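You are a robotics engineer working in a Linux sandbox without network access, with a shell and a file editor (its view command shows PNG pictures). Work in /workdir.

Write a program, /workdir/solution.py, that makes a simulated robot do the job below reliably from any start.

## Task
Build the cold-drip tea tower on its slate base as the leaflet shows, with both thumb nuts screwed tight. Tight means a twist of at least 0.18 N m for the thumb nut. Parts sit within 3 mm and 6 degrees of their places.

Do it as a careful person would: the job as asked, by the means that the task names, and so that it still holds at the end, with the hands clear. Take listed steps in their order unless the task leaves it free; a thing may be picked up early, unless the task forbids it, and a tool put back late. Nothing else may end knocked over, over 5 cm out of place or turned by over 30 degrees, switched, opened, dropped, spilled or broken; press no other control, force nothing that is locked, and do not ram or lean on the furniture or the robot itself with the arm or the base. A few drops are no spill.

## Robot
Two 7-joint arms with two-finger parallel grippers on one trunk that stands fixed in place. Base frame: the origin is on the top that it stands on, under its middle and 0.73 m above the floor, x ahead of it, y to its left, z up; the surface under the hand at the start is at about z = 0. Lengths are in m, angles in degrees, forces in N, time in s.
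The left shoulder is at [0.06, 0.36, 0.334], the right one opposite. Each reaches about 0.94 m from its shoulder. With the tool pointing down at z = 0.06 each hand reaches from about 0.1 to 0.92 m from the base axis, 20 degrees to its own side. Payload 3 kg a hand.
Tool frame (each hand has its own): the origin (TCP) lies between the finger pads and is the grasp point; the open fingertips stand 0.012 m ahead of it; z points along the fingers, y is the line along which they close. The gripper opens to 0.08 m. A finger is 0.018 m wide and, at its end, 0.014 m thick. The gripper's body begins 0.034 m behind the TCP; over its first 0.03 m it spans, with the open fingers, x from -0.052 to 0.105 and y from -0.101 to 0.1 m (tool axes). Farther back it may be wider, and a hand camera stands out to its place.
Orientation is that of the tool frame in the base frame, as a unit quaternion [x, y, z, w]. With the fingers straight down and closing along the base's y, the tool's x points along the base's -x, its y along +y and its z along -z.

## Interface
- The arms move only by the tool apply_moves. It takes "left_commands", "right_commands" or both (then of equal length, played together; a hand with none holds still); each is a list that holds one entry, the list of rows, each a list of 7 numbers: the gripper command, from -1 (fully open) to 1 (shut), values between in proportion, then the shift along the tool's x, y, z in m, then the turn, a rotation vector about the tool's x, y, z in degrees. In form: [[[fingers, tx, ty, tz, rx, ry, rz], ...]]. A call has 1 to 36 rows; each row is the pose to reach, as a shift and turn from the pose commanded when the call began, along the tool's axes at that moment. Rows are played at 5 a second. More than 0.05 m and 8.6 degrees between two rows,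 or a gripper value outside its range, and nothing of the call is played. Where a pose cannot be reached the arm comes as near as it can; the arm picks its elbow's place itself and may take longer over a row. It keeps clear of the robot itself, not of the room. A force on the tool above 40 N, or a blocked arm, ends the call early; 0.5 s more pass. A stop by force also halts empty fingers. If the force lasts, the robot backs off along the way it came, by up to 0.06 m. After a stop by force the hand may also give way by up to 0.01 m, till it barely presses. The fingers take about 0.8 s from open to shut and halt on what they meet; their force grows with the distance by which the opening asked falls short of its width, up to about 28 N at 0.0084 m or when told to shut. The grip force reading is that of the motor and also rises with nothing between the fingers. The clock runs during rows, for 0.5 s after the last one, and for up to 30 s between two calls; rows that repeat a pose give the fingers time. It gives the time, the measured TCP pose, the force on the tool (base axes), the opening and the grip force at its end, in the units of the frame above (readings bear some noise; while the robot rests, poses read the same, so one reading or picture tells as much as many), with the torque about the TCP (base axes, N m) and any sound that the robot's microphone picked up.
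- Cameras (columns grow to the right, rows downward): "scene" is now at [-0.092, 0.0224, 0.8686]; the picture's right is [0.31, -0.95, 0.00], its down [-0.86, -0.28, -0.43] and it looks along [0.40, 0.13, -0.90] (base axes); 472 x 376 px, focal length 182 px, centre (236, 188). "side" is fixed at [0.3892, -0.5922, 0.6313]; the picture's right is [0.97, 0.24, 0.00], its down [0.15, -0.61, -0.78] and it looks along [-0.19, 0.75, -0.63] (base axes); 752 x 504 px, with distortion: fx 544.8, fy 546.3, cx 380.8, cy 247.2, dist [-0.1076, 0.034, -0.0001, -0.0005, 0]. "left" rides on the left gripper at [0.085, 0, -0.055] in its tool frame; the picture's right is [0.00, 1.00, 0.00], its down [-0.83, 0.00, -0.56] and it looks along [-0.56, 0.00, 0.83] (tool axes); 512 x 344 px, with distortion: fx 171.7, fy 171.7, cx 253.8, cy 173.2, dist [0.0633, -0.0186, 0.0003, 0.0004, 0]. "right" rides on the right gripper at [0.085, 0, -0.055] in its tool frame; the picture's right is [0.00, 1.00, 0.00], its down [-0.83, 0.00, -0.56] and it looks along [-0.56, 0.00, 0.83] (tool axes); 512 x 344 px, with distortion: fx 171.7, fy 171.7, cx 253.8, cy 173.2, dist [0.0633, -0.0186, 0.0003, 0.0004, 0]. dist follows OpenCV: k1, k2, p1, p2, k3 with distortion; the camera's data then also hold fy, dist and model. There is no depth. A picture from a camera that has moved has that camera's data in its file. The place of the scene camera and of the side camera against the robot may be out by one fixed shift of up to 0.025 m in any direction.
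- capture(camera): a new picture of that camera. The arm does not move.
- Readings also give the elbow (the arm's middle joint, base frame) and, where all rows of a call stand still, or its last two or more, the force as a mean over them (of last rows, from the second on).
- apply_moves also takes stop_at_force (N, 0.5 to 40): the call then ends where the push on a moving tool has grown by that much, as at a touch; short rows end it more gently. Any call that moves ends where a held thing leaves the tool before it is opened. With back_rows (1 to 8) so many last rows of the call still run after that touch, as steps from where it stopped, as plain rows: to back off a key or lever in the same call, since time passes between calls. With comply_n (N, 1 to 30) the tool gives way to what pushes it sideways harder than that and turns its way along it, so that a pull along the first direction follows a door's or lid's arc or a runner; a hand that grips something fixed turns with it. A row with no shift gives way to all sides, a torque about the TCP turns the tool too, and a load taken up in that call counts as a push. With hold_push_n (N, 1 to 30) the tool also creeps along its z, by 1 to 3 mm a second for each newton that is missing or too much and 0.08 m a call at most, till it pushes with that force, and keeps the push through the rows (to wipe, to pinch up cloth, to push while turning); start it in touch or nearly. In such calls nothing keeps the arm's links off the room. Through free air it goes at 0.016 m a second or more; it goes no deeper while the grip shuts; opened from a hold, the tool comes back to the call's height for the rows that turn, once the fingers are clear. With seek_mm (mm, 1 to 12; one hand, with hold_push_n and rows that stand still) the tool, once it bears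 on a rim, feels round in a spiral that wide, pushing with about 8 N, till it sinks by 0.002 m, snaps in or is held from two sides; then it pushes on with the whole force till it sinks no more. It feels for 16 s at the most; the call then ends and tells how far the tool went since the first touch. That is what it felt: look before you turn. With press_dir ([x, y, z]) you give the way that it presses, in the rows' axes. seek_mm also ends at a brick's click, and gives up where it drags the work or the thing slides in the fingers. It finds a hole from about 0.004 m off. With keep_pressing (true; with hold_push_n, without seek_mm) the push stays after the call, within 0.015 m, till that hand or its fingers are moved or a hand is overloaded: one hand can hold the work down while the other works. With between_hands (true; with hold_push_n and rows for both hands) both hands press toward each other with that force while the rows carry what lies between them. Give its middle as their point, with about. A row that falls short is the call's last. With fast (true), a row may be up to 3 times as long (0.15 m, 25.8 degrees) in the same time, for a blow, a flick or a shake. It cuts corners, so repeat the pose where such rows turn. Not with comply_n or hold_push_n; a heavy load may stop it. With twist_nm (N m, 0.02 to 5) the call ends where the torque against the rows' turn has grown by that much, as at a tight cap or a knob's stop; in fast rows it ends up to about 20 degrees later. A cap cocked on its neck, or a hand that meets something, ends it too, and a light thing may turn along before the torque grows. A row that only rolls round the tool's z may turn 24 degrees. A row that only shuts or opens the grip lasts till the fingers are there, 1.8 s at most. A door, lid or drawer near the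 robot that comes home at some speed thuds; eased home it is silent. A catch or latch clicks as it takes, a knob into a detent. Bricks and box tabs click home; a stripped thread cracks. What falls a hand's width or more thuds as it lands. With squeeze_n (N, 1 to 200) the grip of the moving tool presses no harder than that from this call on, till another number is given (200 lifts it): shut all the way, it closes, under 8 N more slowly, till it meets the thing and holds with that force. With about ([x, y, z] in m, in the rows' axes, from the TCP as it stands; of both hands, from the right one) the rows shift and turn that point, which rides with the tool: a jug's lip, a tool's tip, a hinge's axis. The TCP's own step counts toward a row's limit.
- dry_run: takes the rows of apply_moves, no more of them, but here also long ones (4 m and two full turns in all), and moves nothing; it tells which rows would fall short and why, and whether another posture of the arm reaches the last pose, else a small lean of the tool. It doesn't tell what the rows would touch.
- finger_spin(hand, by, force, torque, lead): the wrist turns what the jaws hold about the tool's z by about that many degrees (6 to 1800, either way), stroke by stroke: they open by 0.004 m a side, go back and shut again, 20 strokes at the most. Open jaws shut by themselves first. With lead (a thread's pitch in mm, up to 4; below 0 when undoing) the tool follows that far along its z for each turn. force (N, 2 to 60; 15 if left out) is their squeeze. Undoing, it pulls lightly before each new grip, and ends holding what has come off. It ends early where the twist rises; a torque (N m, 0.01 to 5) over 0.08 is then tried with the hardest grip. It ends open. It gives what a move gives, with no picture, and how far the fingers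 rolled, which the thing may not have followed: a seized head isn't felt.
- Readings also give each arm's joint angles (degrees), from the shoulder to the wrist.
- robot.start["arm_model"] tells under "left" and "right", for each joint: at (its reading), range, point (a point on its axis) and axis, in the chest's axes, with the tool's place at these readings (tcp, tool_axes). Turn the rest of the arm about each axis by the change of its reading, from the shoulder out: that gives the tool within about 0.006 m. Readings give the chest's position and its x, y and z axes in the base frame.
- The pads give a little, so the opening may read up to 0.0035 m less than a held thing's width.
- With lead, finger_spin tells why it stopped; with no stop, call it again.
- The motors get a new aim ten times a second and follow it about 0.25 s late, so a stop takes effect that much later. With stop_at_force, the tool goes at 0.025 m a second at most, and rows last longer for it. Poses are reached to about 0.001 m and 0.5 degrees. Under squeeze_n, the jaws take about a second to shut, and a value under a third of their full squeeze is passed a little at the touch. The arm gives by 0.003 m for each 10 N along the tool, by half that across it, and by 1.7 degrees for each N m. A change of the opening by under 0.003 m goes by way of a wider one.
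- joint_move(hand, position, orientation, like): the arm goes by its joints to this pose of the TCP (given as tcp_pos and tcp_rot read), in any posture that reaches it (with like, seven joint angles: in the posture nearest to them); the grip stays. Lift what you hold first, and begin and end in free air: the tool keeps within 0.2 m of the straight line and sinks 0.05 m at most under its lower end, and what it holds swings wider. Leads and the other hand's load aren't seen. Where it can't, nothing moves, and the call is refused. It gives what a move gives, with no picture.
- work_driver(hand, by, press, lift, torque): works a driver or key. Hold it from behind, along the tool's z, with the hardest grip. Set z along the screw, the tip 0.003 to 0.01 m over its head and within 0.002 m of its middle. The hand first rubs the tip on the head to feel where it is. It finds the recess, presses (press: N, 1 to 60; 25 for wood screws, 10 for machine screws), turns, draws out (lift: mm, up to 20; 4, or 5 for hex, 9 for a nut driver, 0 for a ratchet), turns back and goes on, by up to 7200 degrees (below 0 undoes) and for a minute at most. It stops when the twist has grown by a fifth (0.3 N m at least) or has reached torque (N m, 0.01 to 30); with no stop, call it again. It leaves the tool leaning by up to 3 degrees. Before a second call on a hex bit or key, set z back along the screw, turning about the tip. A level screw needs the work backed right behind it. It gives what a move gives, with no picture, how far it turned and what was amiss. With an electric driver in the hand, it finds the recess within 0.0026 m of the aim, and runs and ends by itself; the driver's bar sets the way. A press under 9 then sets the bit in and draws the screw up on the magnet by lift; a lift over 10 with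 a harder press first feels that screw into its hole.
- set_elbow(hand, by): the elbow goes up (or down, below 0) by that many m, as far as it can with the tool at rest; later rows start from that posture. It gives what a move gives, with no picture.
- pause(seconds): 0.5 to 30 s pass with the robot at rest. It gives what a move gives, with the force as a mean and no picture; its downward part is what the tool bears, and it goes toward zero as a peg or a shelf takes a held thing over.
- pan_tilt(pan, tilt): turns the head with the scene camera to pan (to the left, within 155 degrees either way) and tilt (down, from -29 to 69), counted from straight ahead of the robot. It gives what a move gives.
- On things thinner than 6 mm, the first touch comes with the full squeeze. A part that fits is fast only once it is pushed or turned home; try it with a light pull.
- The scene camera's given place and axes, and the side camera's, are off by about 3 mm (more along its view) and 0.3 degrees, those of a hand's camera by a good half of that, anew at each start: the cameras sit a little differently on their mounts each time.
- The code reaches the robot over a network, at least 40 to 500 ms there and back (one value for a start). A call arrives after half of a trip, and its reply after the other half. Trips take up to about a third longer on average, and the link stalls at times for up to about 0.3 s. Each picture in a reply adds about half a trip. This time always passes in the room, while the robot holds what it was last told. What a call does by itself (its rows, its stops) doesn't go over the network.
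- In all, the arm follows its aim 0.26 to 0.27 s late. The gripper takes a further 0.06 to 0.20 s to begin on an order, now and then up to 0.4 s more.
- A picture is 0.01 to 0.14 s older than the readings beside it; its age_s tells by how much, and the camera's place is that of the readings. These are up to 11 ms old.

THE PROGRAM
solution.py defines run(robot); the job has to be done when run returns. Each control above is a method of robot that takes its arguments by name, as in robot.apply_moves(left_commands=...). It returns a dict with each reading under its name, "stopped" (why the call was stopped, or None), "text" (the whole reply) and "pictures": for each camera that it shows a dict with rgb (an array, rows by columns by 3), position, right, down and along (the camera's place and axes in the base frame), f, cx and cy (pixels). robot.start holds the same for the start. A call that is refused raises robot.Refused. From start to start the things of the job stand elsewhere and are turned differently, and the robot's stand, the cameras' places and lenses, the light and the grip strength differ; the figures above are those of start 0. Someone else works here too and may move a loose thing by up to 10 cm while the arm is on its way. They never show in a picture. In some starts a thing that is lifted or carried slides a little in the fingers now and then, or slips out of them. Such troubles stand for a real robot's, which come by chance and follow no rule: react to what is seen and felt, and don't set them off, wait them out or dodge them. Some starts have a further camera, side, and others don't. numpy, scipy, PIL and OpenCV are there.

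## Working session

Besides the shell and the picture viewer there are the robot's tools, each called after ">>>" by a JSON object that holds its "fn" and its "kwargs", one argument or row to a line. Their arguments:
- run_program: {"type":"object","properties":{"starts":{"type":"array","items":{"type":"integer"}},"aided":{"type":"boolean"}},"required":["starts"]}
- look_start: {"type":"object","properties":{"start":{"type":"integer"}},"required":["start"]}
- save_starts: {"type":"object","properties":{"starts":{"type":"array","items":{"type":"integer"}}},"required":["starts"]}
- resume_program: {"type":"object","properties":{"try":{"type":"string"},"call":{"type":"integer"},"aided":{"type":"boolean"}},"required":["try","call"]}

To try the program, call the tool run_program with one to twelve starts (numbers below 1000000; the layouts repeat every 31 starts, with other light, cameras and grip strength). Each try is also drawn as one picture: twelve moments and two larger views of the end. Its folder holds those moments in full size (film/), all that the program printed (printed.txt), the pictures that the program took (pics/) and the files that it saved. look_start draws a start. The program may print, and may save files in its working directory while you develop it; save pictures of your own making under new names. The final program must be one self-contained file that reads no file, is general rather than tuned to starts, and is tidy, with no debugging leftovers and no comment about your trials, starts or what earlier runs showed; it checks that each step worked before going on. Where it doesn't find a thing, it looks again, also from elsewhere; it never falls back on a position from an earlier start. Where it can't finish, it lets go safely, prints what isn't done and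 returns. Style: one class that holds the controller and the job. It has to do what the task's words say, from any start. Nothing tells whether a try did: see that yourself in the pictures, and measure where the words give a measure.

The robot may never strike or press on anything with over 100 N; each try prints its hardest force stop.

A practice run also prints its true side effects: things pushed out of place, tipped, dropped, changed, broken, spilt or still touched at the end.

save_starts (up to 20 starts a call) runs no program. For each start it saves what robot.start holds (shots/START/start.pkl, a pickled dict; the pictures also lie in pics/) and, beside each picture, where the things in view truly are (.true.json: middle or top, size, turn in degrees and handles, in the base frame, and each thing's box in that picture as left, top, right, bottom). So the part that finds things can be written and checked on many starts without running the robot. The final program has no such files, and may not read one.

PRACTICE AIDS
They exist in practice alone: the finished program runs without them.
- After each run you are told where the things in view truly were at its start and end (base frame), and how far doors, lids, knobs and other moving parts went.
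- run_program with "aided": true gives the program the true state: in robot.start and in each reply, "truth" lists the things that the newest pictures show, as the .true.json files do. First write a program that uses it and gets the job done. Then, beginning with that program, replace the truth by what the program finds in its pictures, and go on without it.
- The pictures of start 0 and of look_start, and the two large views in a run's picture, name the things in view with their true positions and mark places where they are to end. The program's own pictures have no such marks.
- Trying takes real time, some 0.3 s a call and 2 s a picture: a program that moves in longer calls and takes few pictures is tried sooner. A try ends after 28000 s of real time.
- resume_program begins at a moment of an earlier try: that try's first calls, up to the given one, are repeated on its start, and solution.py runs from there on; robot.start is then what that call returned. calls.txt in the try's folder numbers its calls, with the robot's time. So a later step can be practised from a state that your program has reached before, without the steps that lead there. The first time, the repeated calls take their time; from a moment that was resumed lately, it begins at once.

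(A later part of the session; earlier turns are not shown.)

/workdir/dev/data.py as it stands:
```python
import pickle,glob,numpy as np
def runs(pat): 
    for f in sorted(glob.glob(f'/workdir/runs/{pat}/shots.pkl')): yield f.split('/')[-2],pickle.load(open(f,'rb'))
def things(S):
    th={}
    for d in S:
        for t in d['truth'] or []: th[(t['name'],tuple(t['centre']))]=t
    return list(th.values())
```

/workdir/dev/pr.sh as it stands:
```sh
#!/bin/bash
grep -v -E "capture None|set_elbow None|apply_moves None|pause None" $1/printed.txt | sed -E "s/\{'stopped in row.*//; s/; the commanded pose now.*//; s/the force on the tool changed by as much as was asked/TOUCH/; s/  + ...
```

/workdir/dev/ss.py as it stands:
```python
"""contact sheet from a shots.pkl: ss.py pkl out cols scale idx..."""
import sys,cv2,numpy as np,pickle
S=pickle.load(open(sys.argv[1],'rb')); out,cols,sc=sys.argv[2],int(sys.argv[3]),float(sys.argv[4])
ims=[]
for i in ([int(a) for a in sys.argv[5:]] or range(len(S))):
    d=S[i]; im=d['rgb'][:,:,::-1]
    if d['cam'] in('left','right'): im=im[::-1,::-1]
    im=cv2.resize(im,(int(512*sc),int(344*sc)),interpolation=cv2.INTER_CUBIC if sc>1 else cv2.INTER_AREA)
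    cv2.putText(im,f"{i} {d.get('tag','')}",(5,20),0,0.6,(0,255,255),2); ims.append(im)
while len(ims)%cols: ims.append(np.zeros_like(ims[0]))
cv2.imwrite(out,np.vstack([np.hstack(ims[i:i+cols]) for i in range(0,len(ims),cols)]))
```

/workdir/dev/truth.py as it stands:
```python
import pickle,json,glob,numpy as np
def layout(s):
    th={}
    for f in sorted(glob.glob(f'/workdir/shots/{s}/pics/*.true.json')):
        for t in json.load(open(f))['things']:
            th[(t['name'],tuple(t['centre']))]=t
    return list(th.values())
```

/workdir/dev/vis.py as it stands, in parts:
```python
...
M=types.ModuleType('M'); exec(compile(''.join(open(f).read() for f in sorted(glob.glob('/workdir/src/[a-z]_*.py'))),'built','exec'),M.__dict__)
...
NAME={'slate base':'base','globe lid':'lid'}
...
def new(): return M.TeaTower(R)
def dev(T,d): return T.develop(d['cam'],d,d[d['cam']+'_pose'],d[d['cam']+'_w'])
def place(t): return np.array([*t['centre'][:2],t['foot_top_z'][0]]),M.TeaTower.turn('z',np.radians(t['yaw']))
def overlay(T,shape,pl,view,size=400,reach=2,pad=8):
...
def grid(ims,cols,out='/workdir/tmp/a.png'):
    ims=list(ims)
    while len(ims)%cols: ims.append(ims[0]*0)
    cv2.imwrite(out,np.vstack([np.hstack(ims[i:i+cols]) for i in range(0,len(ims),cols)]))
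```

View /workdir/tmp/a.png

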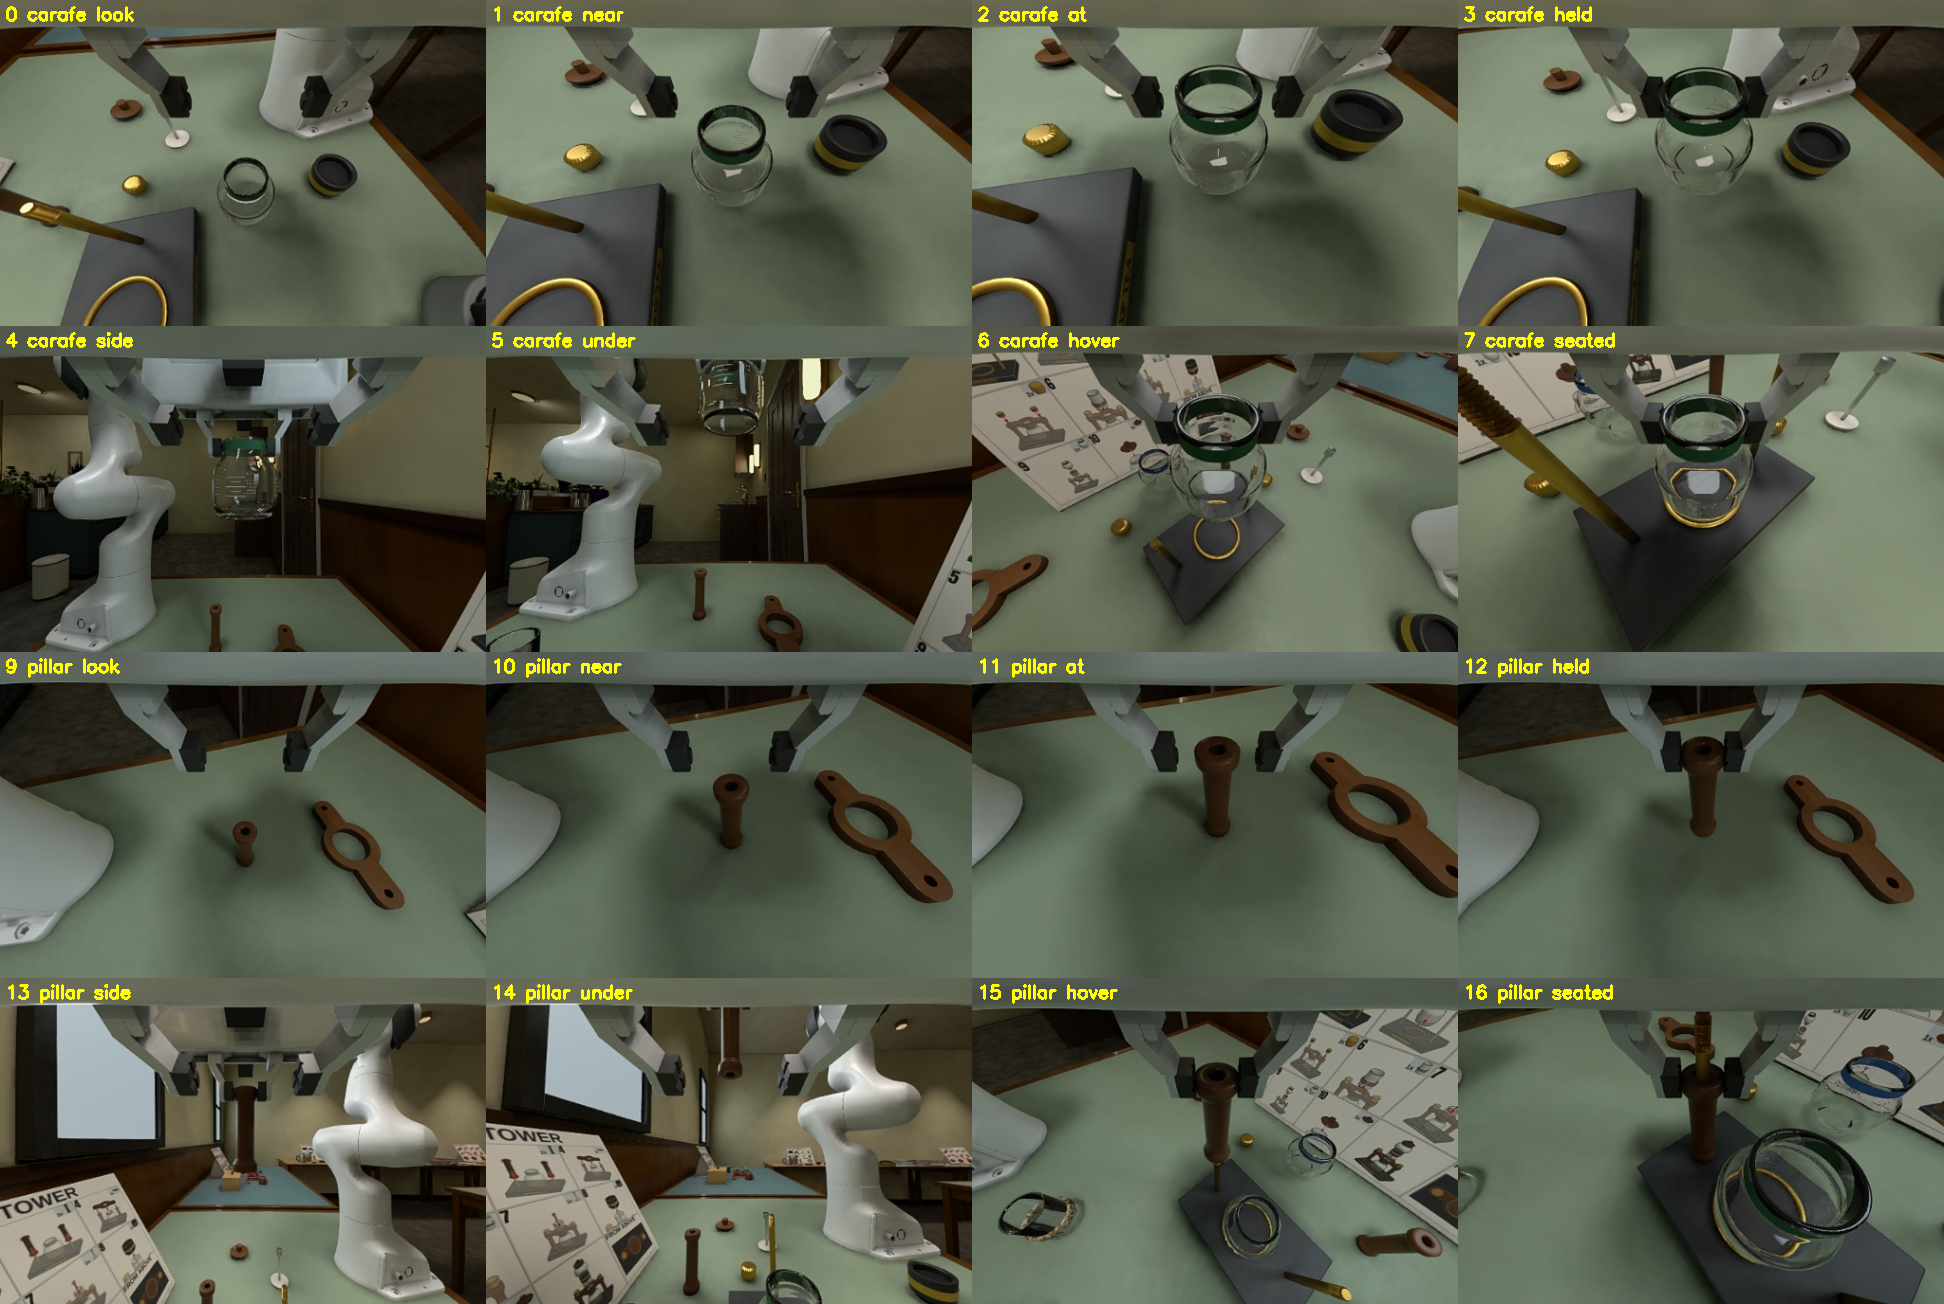

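View /workdir/tmp/d.png

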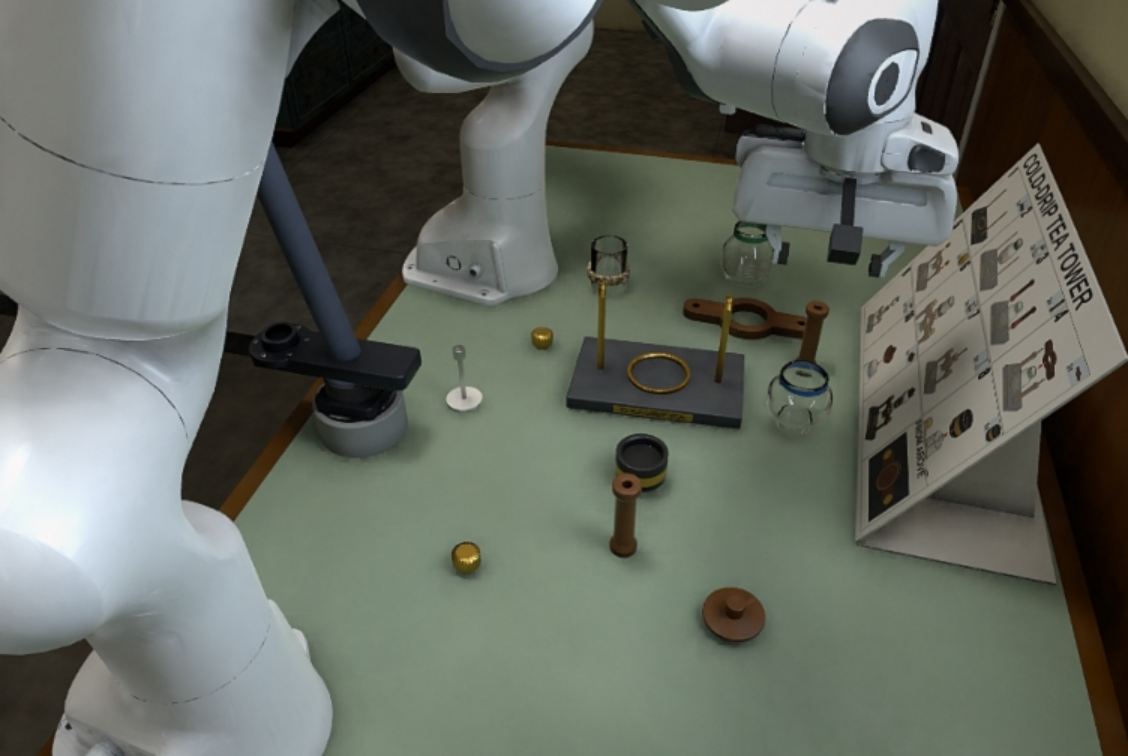

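View /workdir/tmp/b.png

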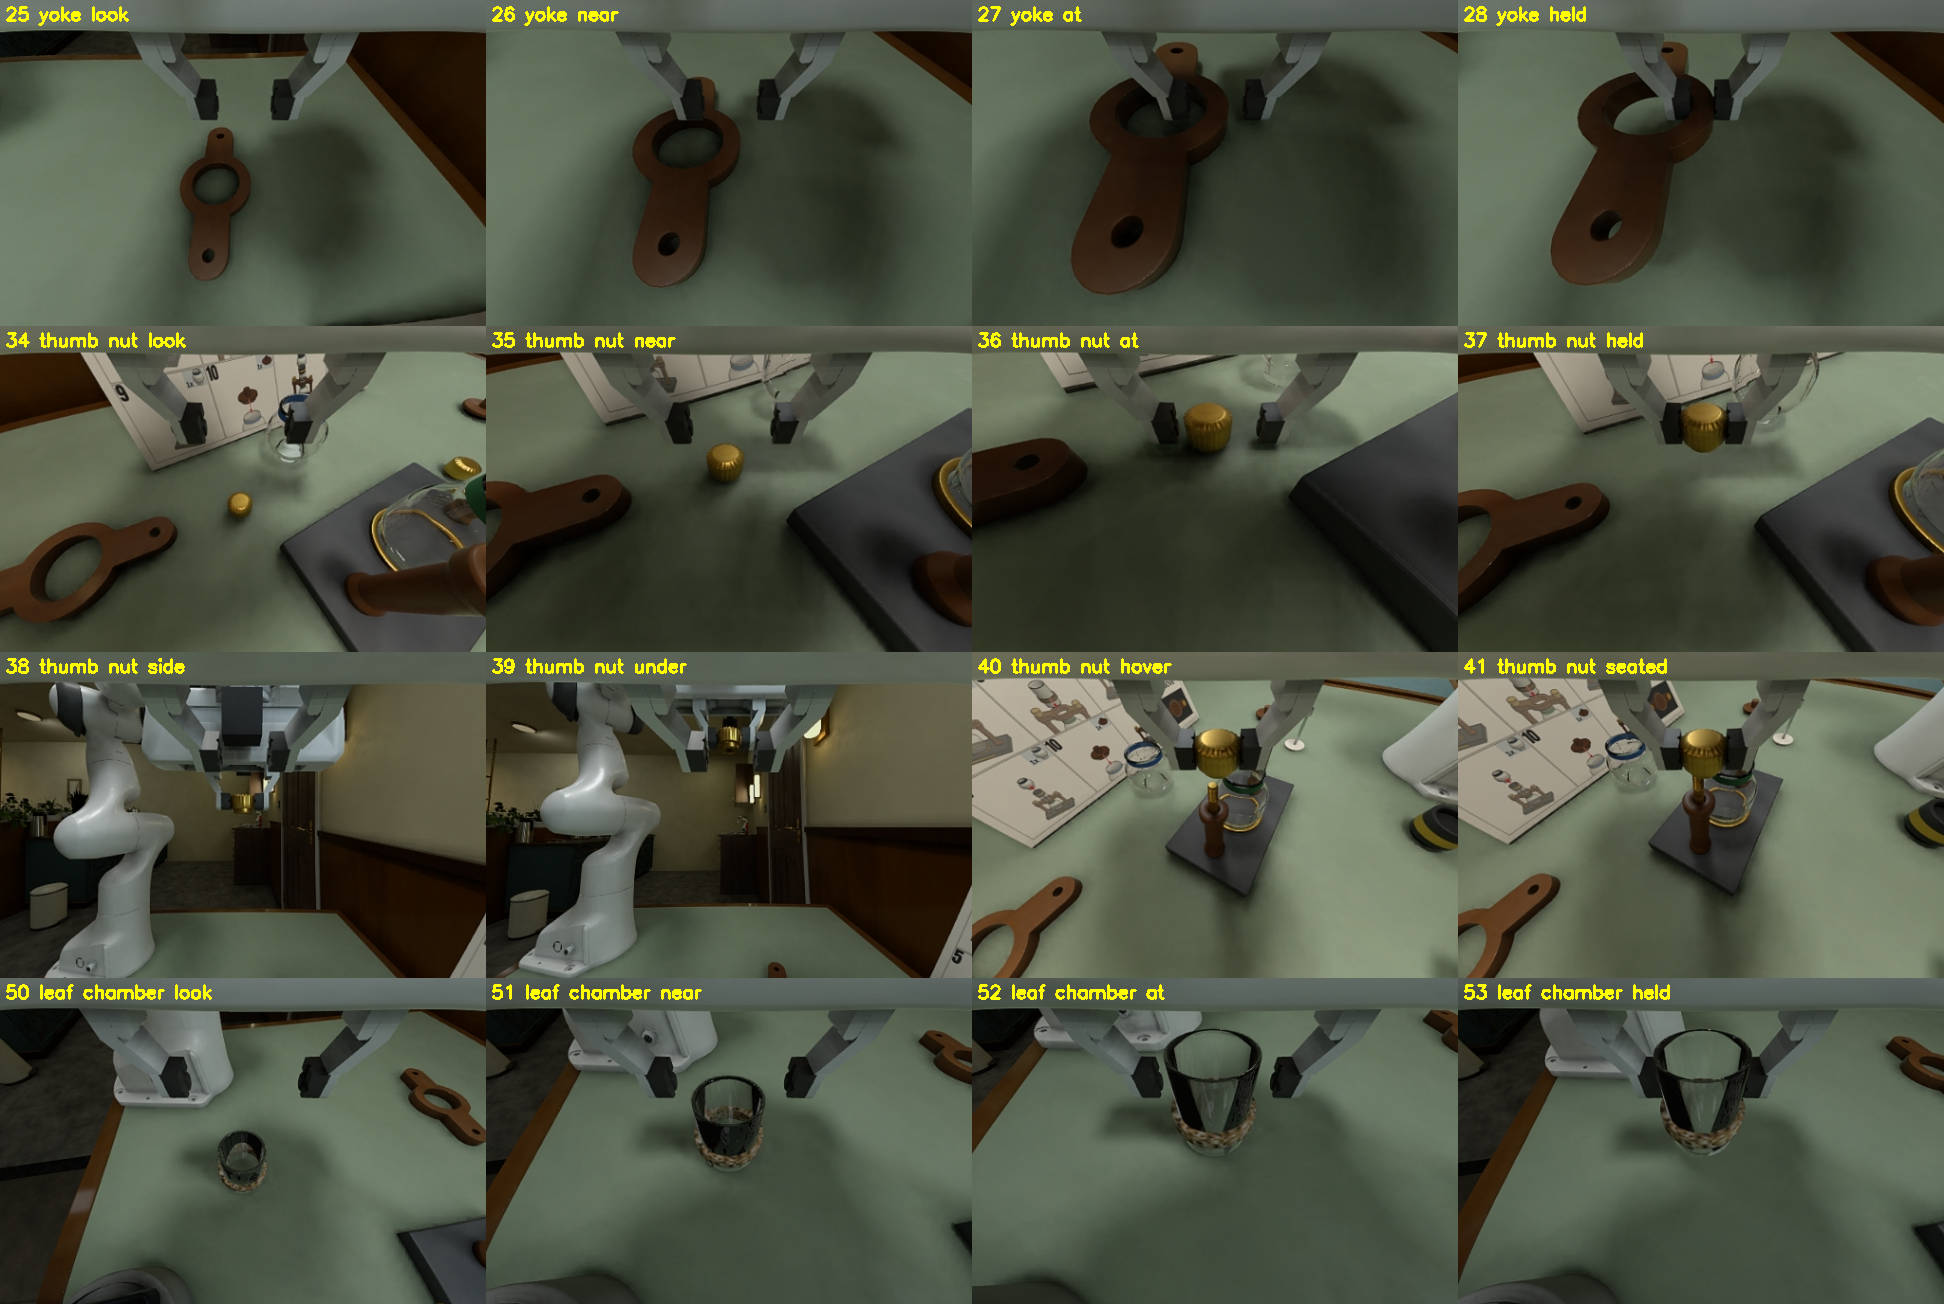

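View /workdir/tmp/c.png

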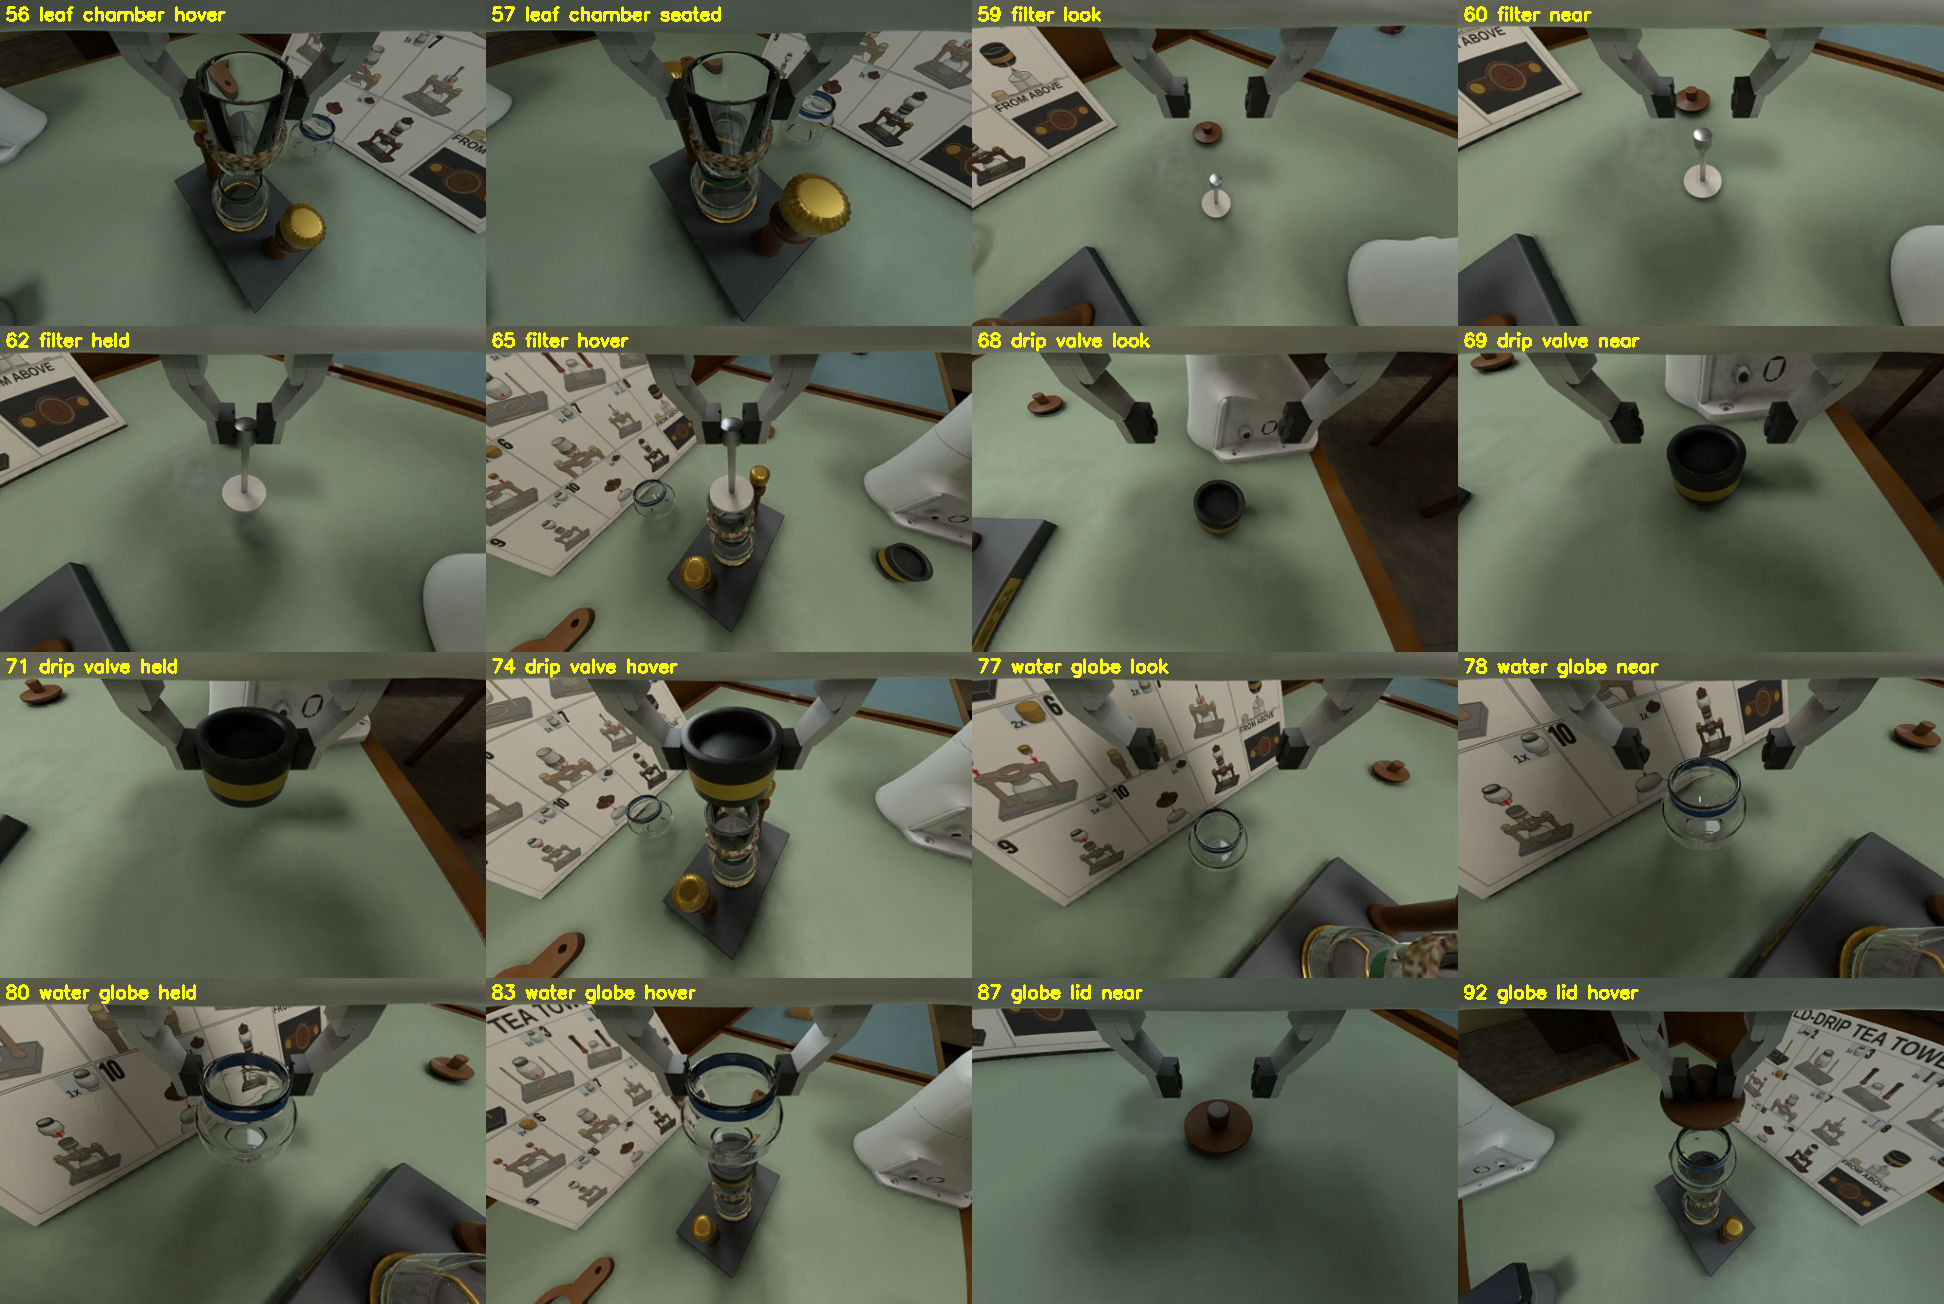

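```bash
cd /workdir && cat > tmp/t.py <<'E'
import sys; sys.path.insert(0,'dev')
from vis import *
from truth import layout
S=pickle.load(open('runs/006_start11/shots.pkl','rb')); T=new(); L=layout(11)
ims=[]
for i,d in enumerate(S):
    *n,tag=d['tag'].split(' '); n=' '.join(n)
    if tag not in('look','near','at'): continue
    p=d[d['cam']+'_pose'][0]
    t=min([t for t in L if t['name']==n],key=lambda t:np.linalg.norm(p[:2]-t['centre'][:2])); k=NAME.get(n,n)
    v=dev(T,d); pl=place(t)
    f,met=T.fit(M.SHAPES[k],pl,[v],[.005,.005,0,0,0,.05*(k=='yoke')])
    print(i,d['cam'],d['tag'],'d tool',d[d['cam']+'_pose'][1].T@(f[0]-pl[0])*1000,round(met,2), 'rel',d[d['cam']+'_pose'][1].T@(f[0]-p)*1000)
    if i not in (17,18,19,42,43,44): ims.append(overlay(T,M.SHAPES[k],f,v,size=320))
grid(ims,6)
E
python tmp/t.py
```

```text
0 left carafe look d tool [ 0.7  -1.99 -0.  ] 0.69 rel [  0.21  -1.77 174.4 ]
1 left carafe near d tool [ 1.35 -1.64  0.  ] 0.73 rel [  2.13  -1.27 103.9 ]
2 left carafe at d tool [ 1.83 -1.91  0.  ] 0.51 rel [ 2.08 -1.65 74.9 ]
9 right pillar look d tool [0.18 0.89 0.  ] 0.96 rel [  0.59   0.28 189.3 ]
10 right pillar near d tool [1.36 0.83 0.  ] 0.96 rel [  2.54   0.83 118.9 ]
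11 right pillar at d tool [2.35 0.66 0.  ] 0.73 rel [ 3.01  0.42 89.  ]
18 left pillar look d tool [ 0.95 -1.31 -0.01] 0.83 rel [  1.52  -3.44 187.78]
19 left pillar near d tool [ 1.52 -1.05 -0.  ] 0.76 rel [  2.45  -2.63 118.39]
20 left pillar at d tool [ 0.43 -0.77 -0.  ] 0.68 rel [ 1.05 -1.89 88.29]
25 right yoke look d tool [ 0.28  0.22 -0.  ] 0.95 rel [  1.32  32.17 118.95]
26 right yoke near d tool [ 0.29 -0.17 -0.  ] 0.73 rel [ 2.12 31.62 47.84]
27 right yoke at d tool [ 0.41 -0.5  -0.01] 0.62 rel [ 2.39 31.27 18.02]
34 left thumb nut look d tool [ 3.14 -0.25  0.02] 0.65 rel [  1.75   6.   115.87]
35 left thumb nut near d tool [ 4.31 -0.41  0.01] 0.69 rel [ 3.82  3.96 46.49]
36 left thumb nut at d tool [ 5.16 -0.67  0.02] 0.7 rel [ 4.64  4.55 16.29]
43 left thumb nut look d tool [ 0.32 -2.17  0.01] 0.86 rel [ -0.07  -1.53 116.01]
44 left thumb nut near d tool [ 1.54 -1.89  0.01] 0.86 rel [ 1.23 -1.99 45.71]
45 left thumb nut at d tool [ 3.32 -1.91  0.01] 0.69 rel [ 3.7  -1.58 15.31]
50 right leaf chamber look d tool [-0.1   1.05 -0.  ] 0.47 rel [ -1.71   3.74 154.19]
51 right leaf chamber near d tool [ 0.87  0.85 -0.  ] 0.5 rel [ 0.73  2.44 85.79]
52 right leaf chamber at d tool [-1.3   0.82 -0.  ] 0.26 rel [-1.32  2.51 54.59]
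59 left filter look d tool [-0.15 -0.92  0.01] 0.97 rel [  1.48   1.06 179.29]
60 left filter near d tool [-0.18 -0.55  0.  ] 0.96 rel [  0.26   0.17 109.6 ]
61 left filter at d tool [-0.33 -0.75  0.01] 0.95 rel [ 0.76  0.4  79.4 ]
68 left drip valve look d tool [ 0.3  -1.95 -0.  ] 0.84 rel [  0.46  -3.12 131.5 ]
69 left drip valve near d tool [ 0.82 -1.71 -0.  ] 0.89 rel [ 1.6  -3.26 60.8 ]
70 left drip valve at d tool [ 2.2  -1.71  0.01] 0.71 rel [ 2.29 -2.54 30.81]
77 left water globe look d tool [ 1.82 -0.81  0.  ] 0.61 rel [  1.13  -1.01 169.  ]
78 left water globe near d tool [ 2.73 -1.41 -0.01] 0.51 rel [ 3.15 -1.67 99.69]
79 left water globe at d tool [ 2.78 -1.35  0.  ] 0.5 rel [ 2.97 -1.9  68.8 ]
86 right globe lid look d tool [0.5  1.78 0.01] 0.93 rel [ -1.22  -1.05 125.3 ]
87 right globe lid near d tool [1.24 1.84 0.01] 0.85 rel [-0.16  0.04 55.8 ]
88 right globe lid at d tool [1.54 1.8  0.  ] 0.7 rel [ 0.87  0.5  25.6 ]
```

View /workdir/tmp/a.png

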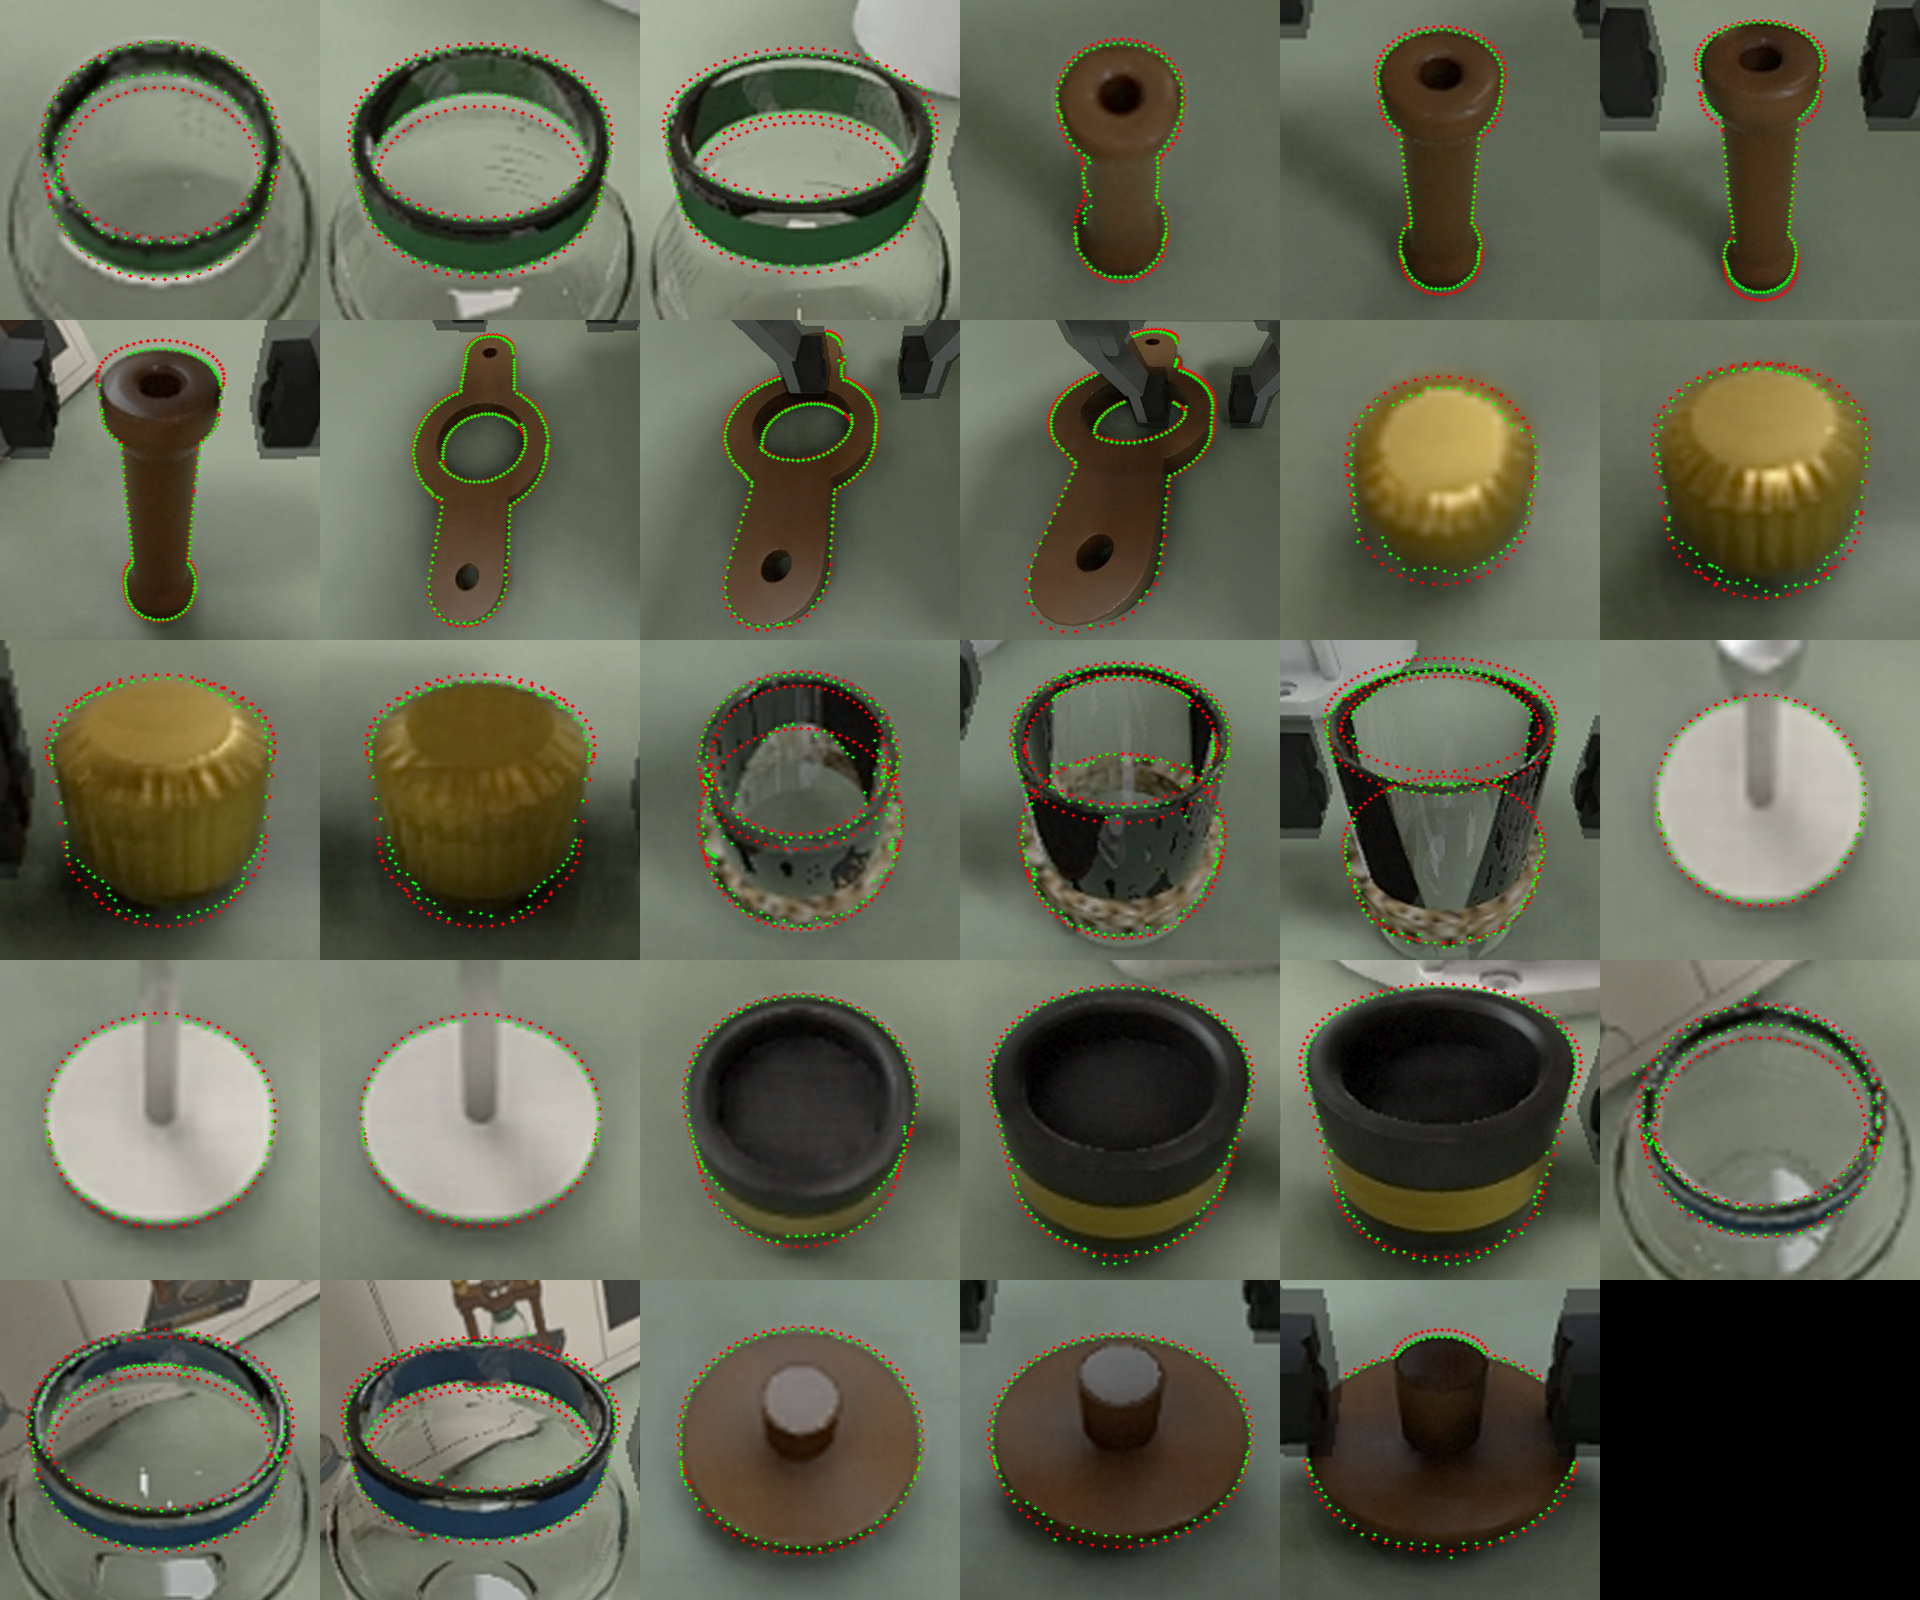

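```bash
cd /workdir && dev/pr.sh runs/006_start11 | sed -n '/===== yoke/,/===== thumb/p' | cut -c1-260 | head -40; python dev/ss.py runs/006_start11/shots.pkl tmp/a.png 3 1.2 4 13 38 54 63 72 81 90 64 73 82 91
```

```text
===== yoke
(np.float64(0.03464083059758944), 'right', np.int64(1), np.int64(1), np.float64(0.04686176702624228), np.float64(0.008999999999999848))
 201.2 l go36 0.2s p [300. 641.1 357.8] e [ 0. 1.1 -2.2] [ 0.1 0.4 -0.1] F [0.5, -0.7, 0.3] T [0.03, 0.05, 0.02] w 0.041 0.1 q [-28 -35 -19 146 -11 68 10]
 pred dq [0 1 0 0 0 0 0] zmax 0.36
 202.6 l elbow p [300.1 641.2 357.7] e [ 0.1 1.2 -2.3] [ 0. 0.5 -0.1] F [0.0, -0.7, 0.6] T [0.0, 0.0, 0.02] w 0.041 0.1 q [-40 -33 -8 146 -5 67 4]
 214.1 r go48 0.5s p [504.9 234.8 118.9] e [-0.6 0.5 4.4] [-0.1 -0.4 0.3] F [0.2, 0.0, 0.0] T [0.01, 0.01, 0.02] w 0.0339 0.1 q [ 34 53 27 75 -25 57 -22]
 pred dq [ 0 -1 -1 0 1 0 0] zmax 0.36
 215.3 r elbow p [505.1 234.3 118.9] e [-0.4 0. 4.4] [-0.1 -0.4 0.4] F [-0.8, 0.2, -0.8] T [0.02, -0.01, 0.02] w 0.0339 0.2 q [ 37 52 22 76 -21 56 -24]
 215.3 r cap p [505.1 234.3 118.9] e [-0.4 0. 4.4] [-0.1 -0.4 0.4] F [-0.8, 0.2, -0.8] T [0.02, -0.01, 0.02] w 0.0339 0.2 q [ 37 52 22 76 -21 56 -24]
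 219.0 r down p [504.9 236. 17.9] e [-0.6 1.7 3.4] [-0.3 -0.4 0.3] F [-0.2, -0.5, -1.3] T [0.01, 0.0, -0.01] w 0.0339 0.2 q [ 39 62 20 72 -23 50 -23]
 219.0 r cap p [504.9 236. 17.9] e [-0.6 1.7 3.4] [-0.3 -0.4 0.3] F [-0.2, -0.5, -1.3] T [0.01, 0.0, -0.01] w 0.0339 0.2 q [ 39 62 20 72 -23 50 -23]
 220.6 r shut p [505.1 235.8 18.2] e [-0.4 1.5 3.7] [-0.1 -0.4 0.4] F [0.1, -0.2, 0.3] T [0.07, -0.03, -0.01] w 0.0138 26.7 q [ 39 62 20 72 -23 50 -23]
 223.9 r lift p [505. 235.7 58. ] e [-0.5 1.4 3.5] [-0.1 -0.4 0.4] F [0.1, 0.3, -1.1] T [0.01, -0.02, 0.01] w 0.0138 27.3 q [ 38 58 21 74 -22 52 -23]
 >> apply_moves stopped in row 9 (right hand): the held thing left the tool; the commanded pose is now the measured one 
 226.7 r go23 0.1s p [480. 136.9 158.4] e [0. 0. 0.] [0. 0. 0.] F [0.0, -0.9, 0.4] T [-0.02, 0.02, 0.02] w 0.0 21.5 q [ 27 32 25 104 -18 47 -27]
 pred dq [ 13 58 2 -29 -28 -24 31] zmax 0.4
 232.6 l go33 0.2s p [456.6 131.3 461. ] e [0. 0. 0.] [0. 0. 0.] F [0.3, 0.2, 0.9] T [0.03, 0.01, 0.0] w 0.041 0.0 q [ 31 -36 -6 146 40 39 -65]
 pred dq [-21 -6 5 0 -23 0 28] zmax 0.46
 233.8 l go7 0.0s p [456.7 131.7 461. ] e [0. 0. 0.] [0. 0. 0.] F [0.1, -0.3, 0.4] T [-0.01, -0.01, -0.02] w 0.041 0.0 q [ 31 -36 -6 146 41 39 -65]
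 pred dq [-29 -12 13 -4 -41 4 50] zmax 0.45
 241.6 l go31 0.5s p [300.3 638.2 357.7] e [ 0.3 -1.8 -2.3] [0.1 0.4 0.2] F [0.3, -0.5, -0.1] T [-0.01, 0.04, -0.01] w 0.041 0.1 q [-48 -33 -1 147 0 67 0]
 pred dq [0 0 0 0 0 0 0] zmax 0.46
 242.6 l elbow p [300.1 638.2 357.5] e [ 0.1 -1.8 -2.5] [0.1 0.4 0.2] F [-0.2, -0.3, -0.3] T [0.03, 0.0, -0.01] w 0.041 0.2 q [-48 -33 -1 147 0 67 0]
 246.6 r go16 0.1s p [356.6 -69.2 164.6] e [-0.9 0.8 -0.9] [ 0. 0.2 -0.1] F [0.3, 0.6, 1.7] T [-0.01, -0.01, -0.01] w 0.0 21.6 q [ 15 -5 30 153 5 32 -49]
 pred dq [ 1 0 -1 0 -1 0 1] zmax 0.18
 246.6 r cap p [356.6 -69.2 164.6] e [-0.9 0.8 -0.9] [ 0. 0.2 -0.1] F [0.3, 0.6, 1.7] T [-0.01, -0.01, -0.01] w 0.0 21.6 q [ 15 -5 30 153 5 32 -49]
 250.7 r enter p [357. -69.4 142.5] e [-0.5 0.6 -1. ] [-0.1 0.2 -0.1] F [0.5, 0.1, -0.4] T [-0.02, 0.02, 0.0] w 0.0 21.4 q [ 14 -1 31 153 1 28 -46]
 >> apply_moves stopped in row 17 (right hand): TOUCH
 254.8 r seat p [356.8 -69.7 112.3] e [0. 0. 0.] [0. 0. 0.] F [0.4, 0.3, 1.2] T [-0.03, 0.02, 0.01] w 0.0 21.3 q [ 14 5 29 153 -6 23 -41]
 FOOT 0.0978
[{'name': 'slate base', 'centre': [0.325, -0.07, 0.07], 'size': [0.2, 0.12, 0.139], 'yaw': -90.0, 'tilt': 0, 'foot_top_z': [0.0, 0.139]}, {'name': 'yoke', 'centre': [0.464, 0.199, 0.007], 'size': [0.174, 0.078, 0.014], 'yaw': -97.0, 'tilt': 0, 'foot_top_z': [0
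===== thumb nut
```

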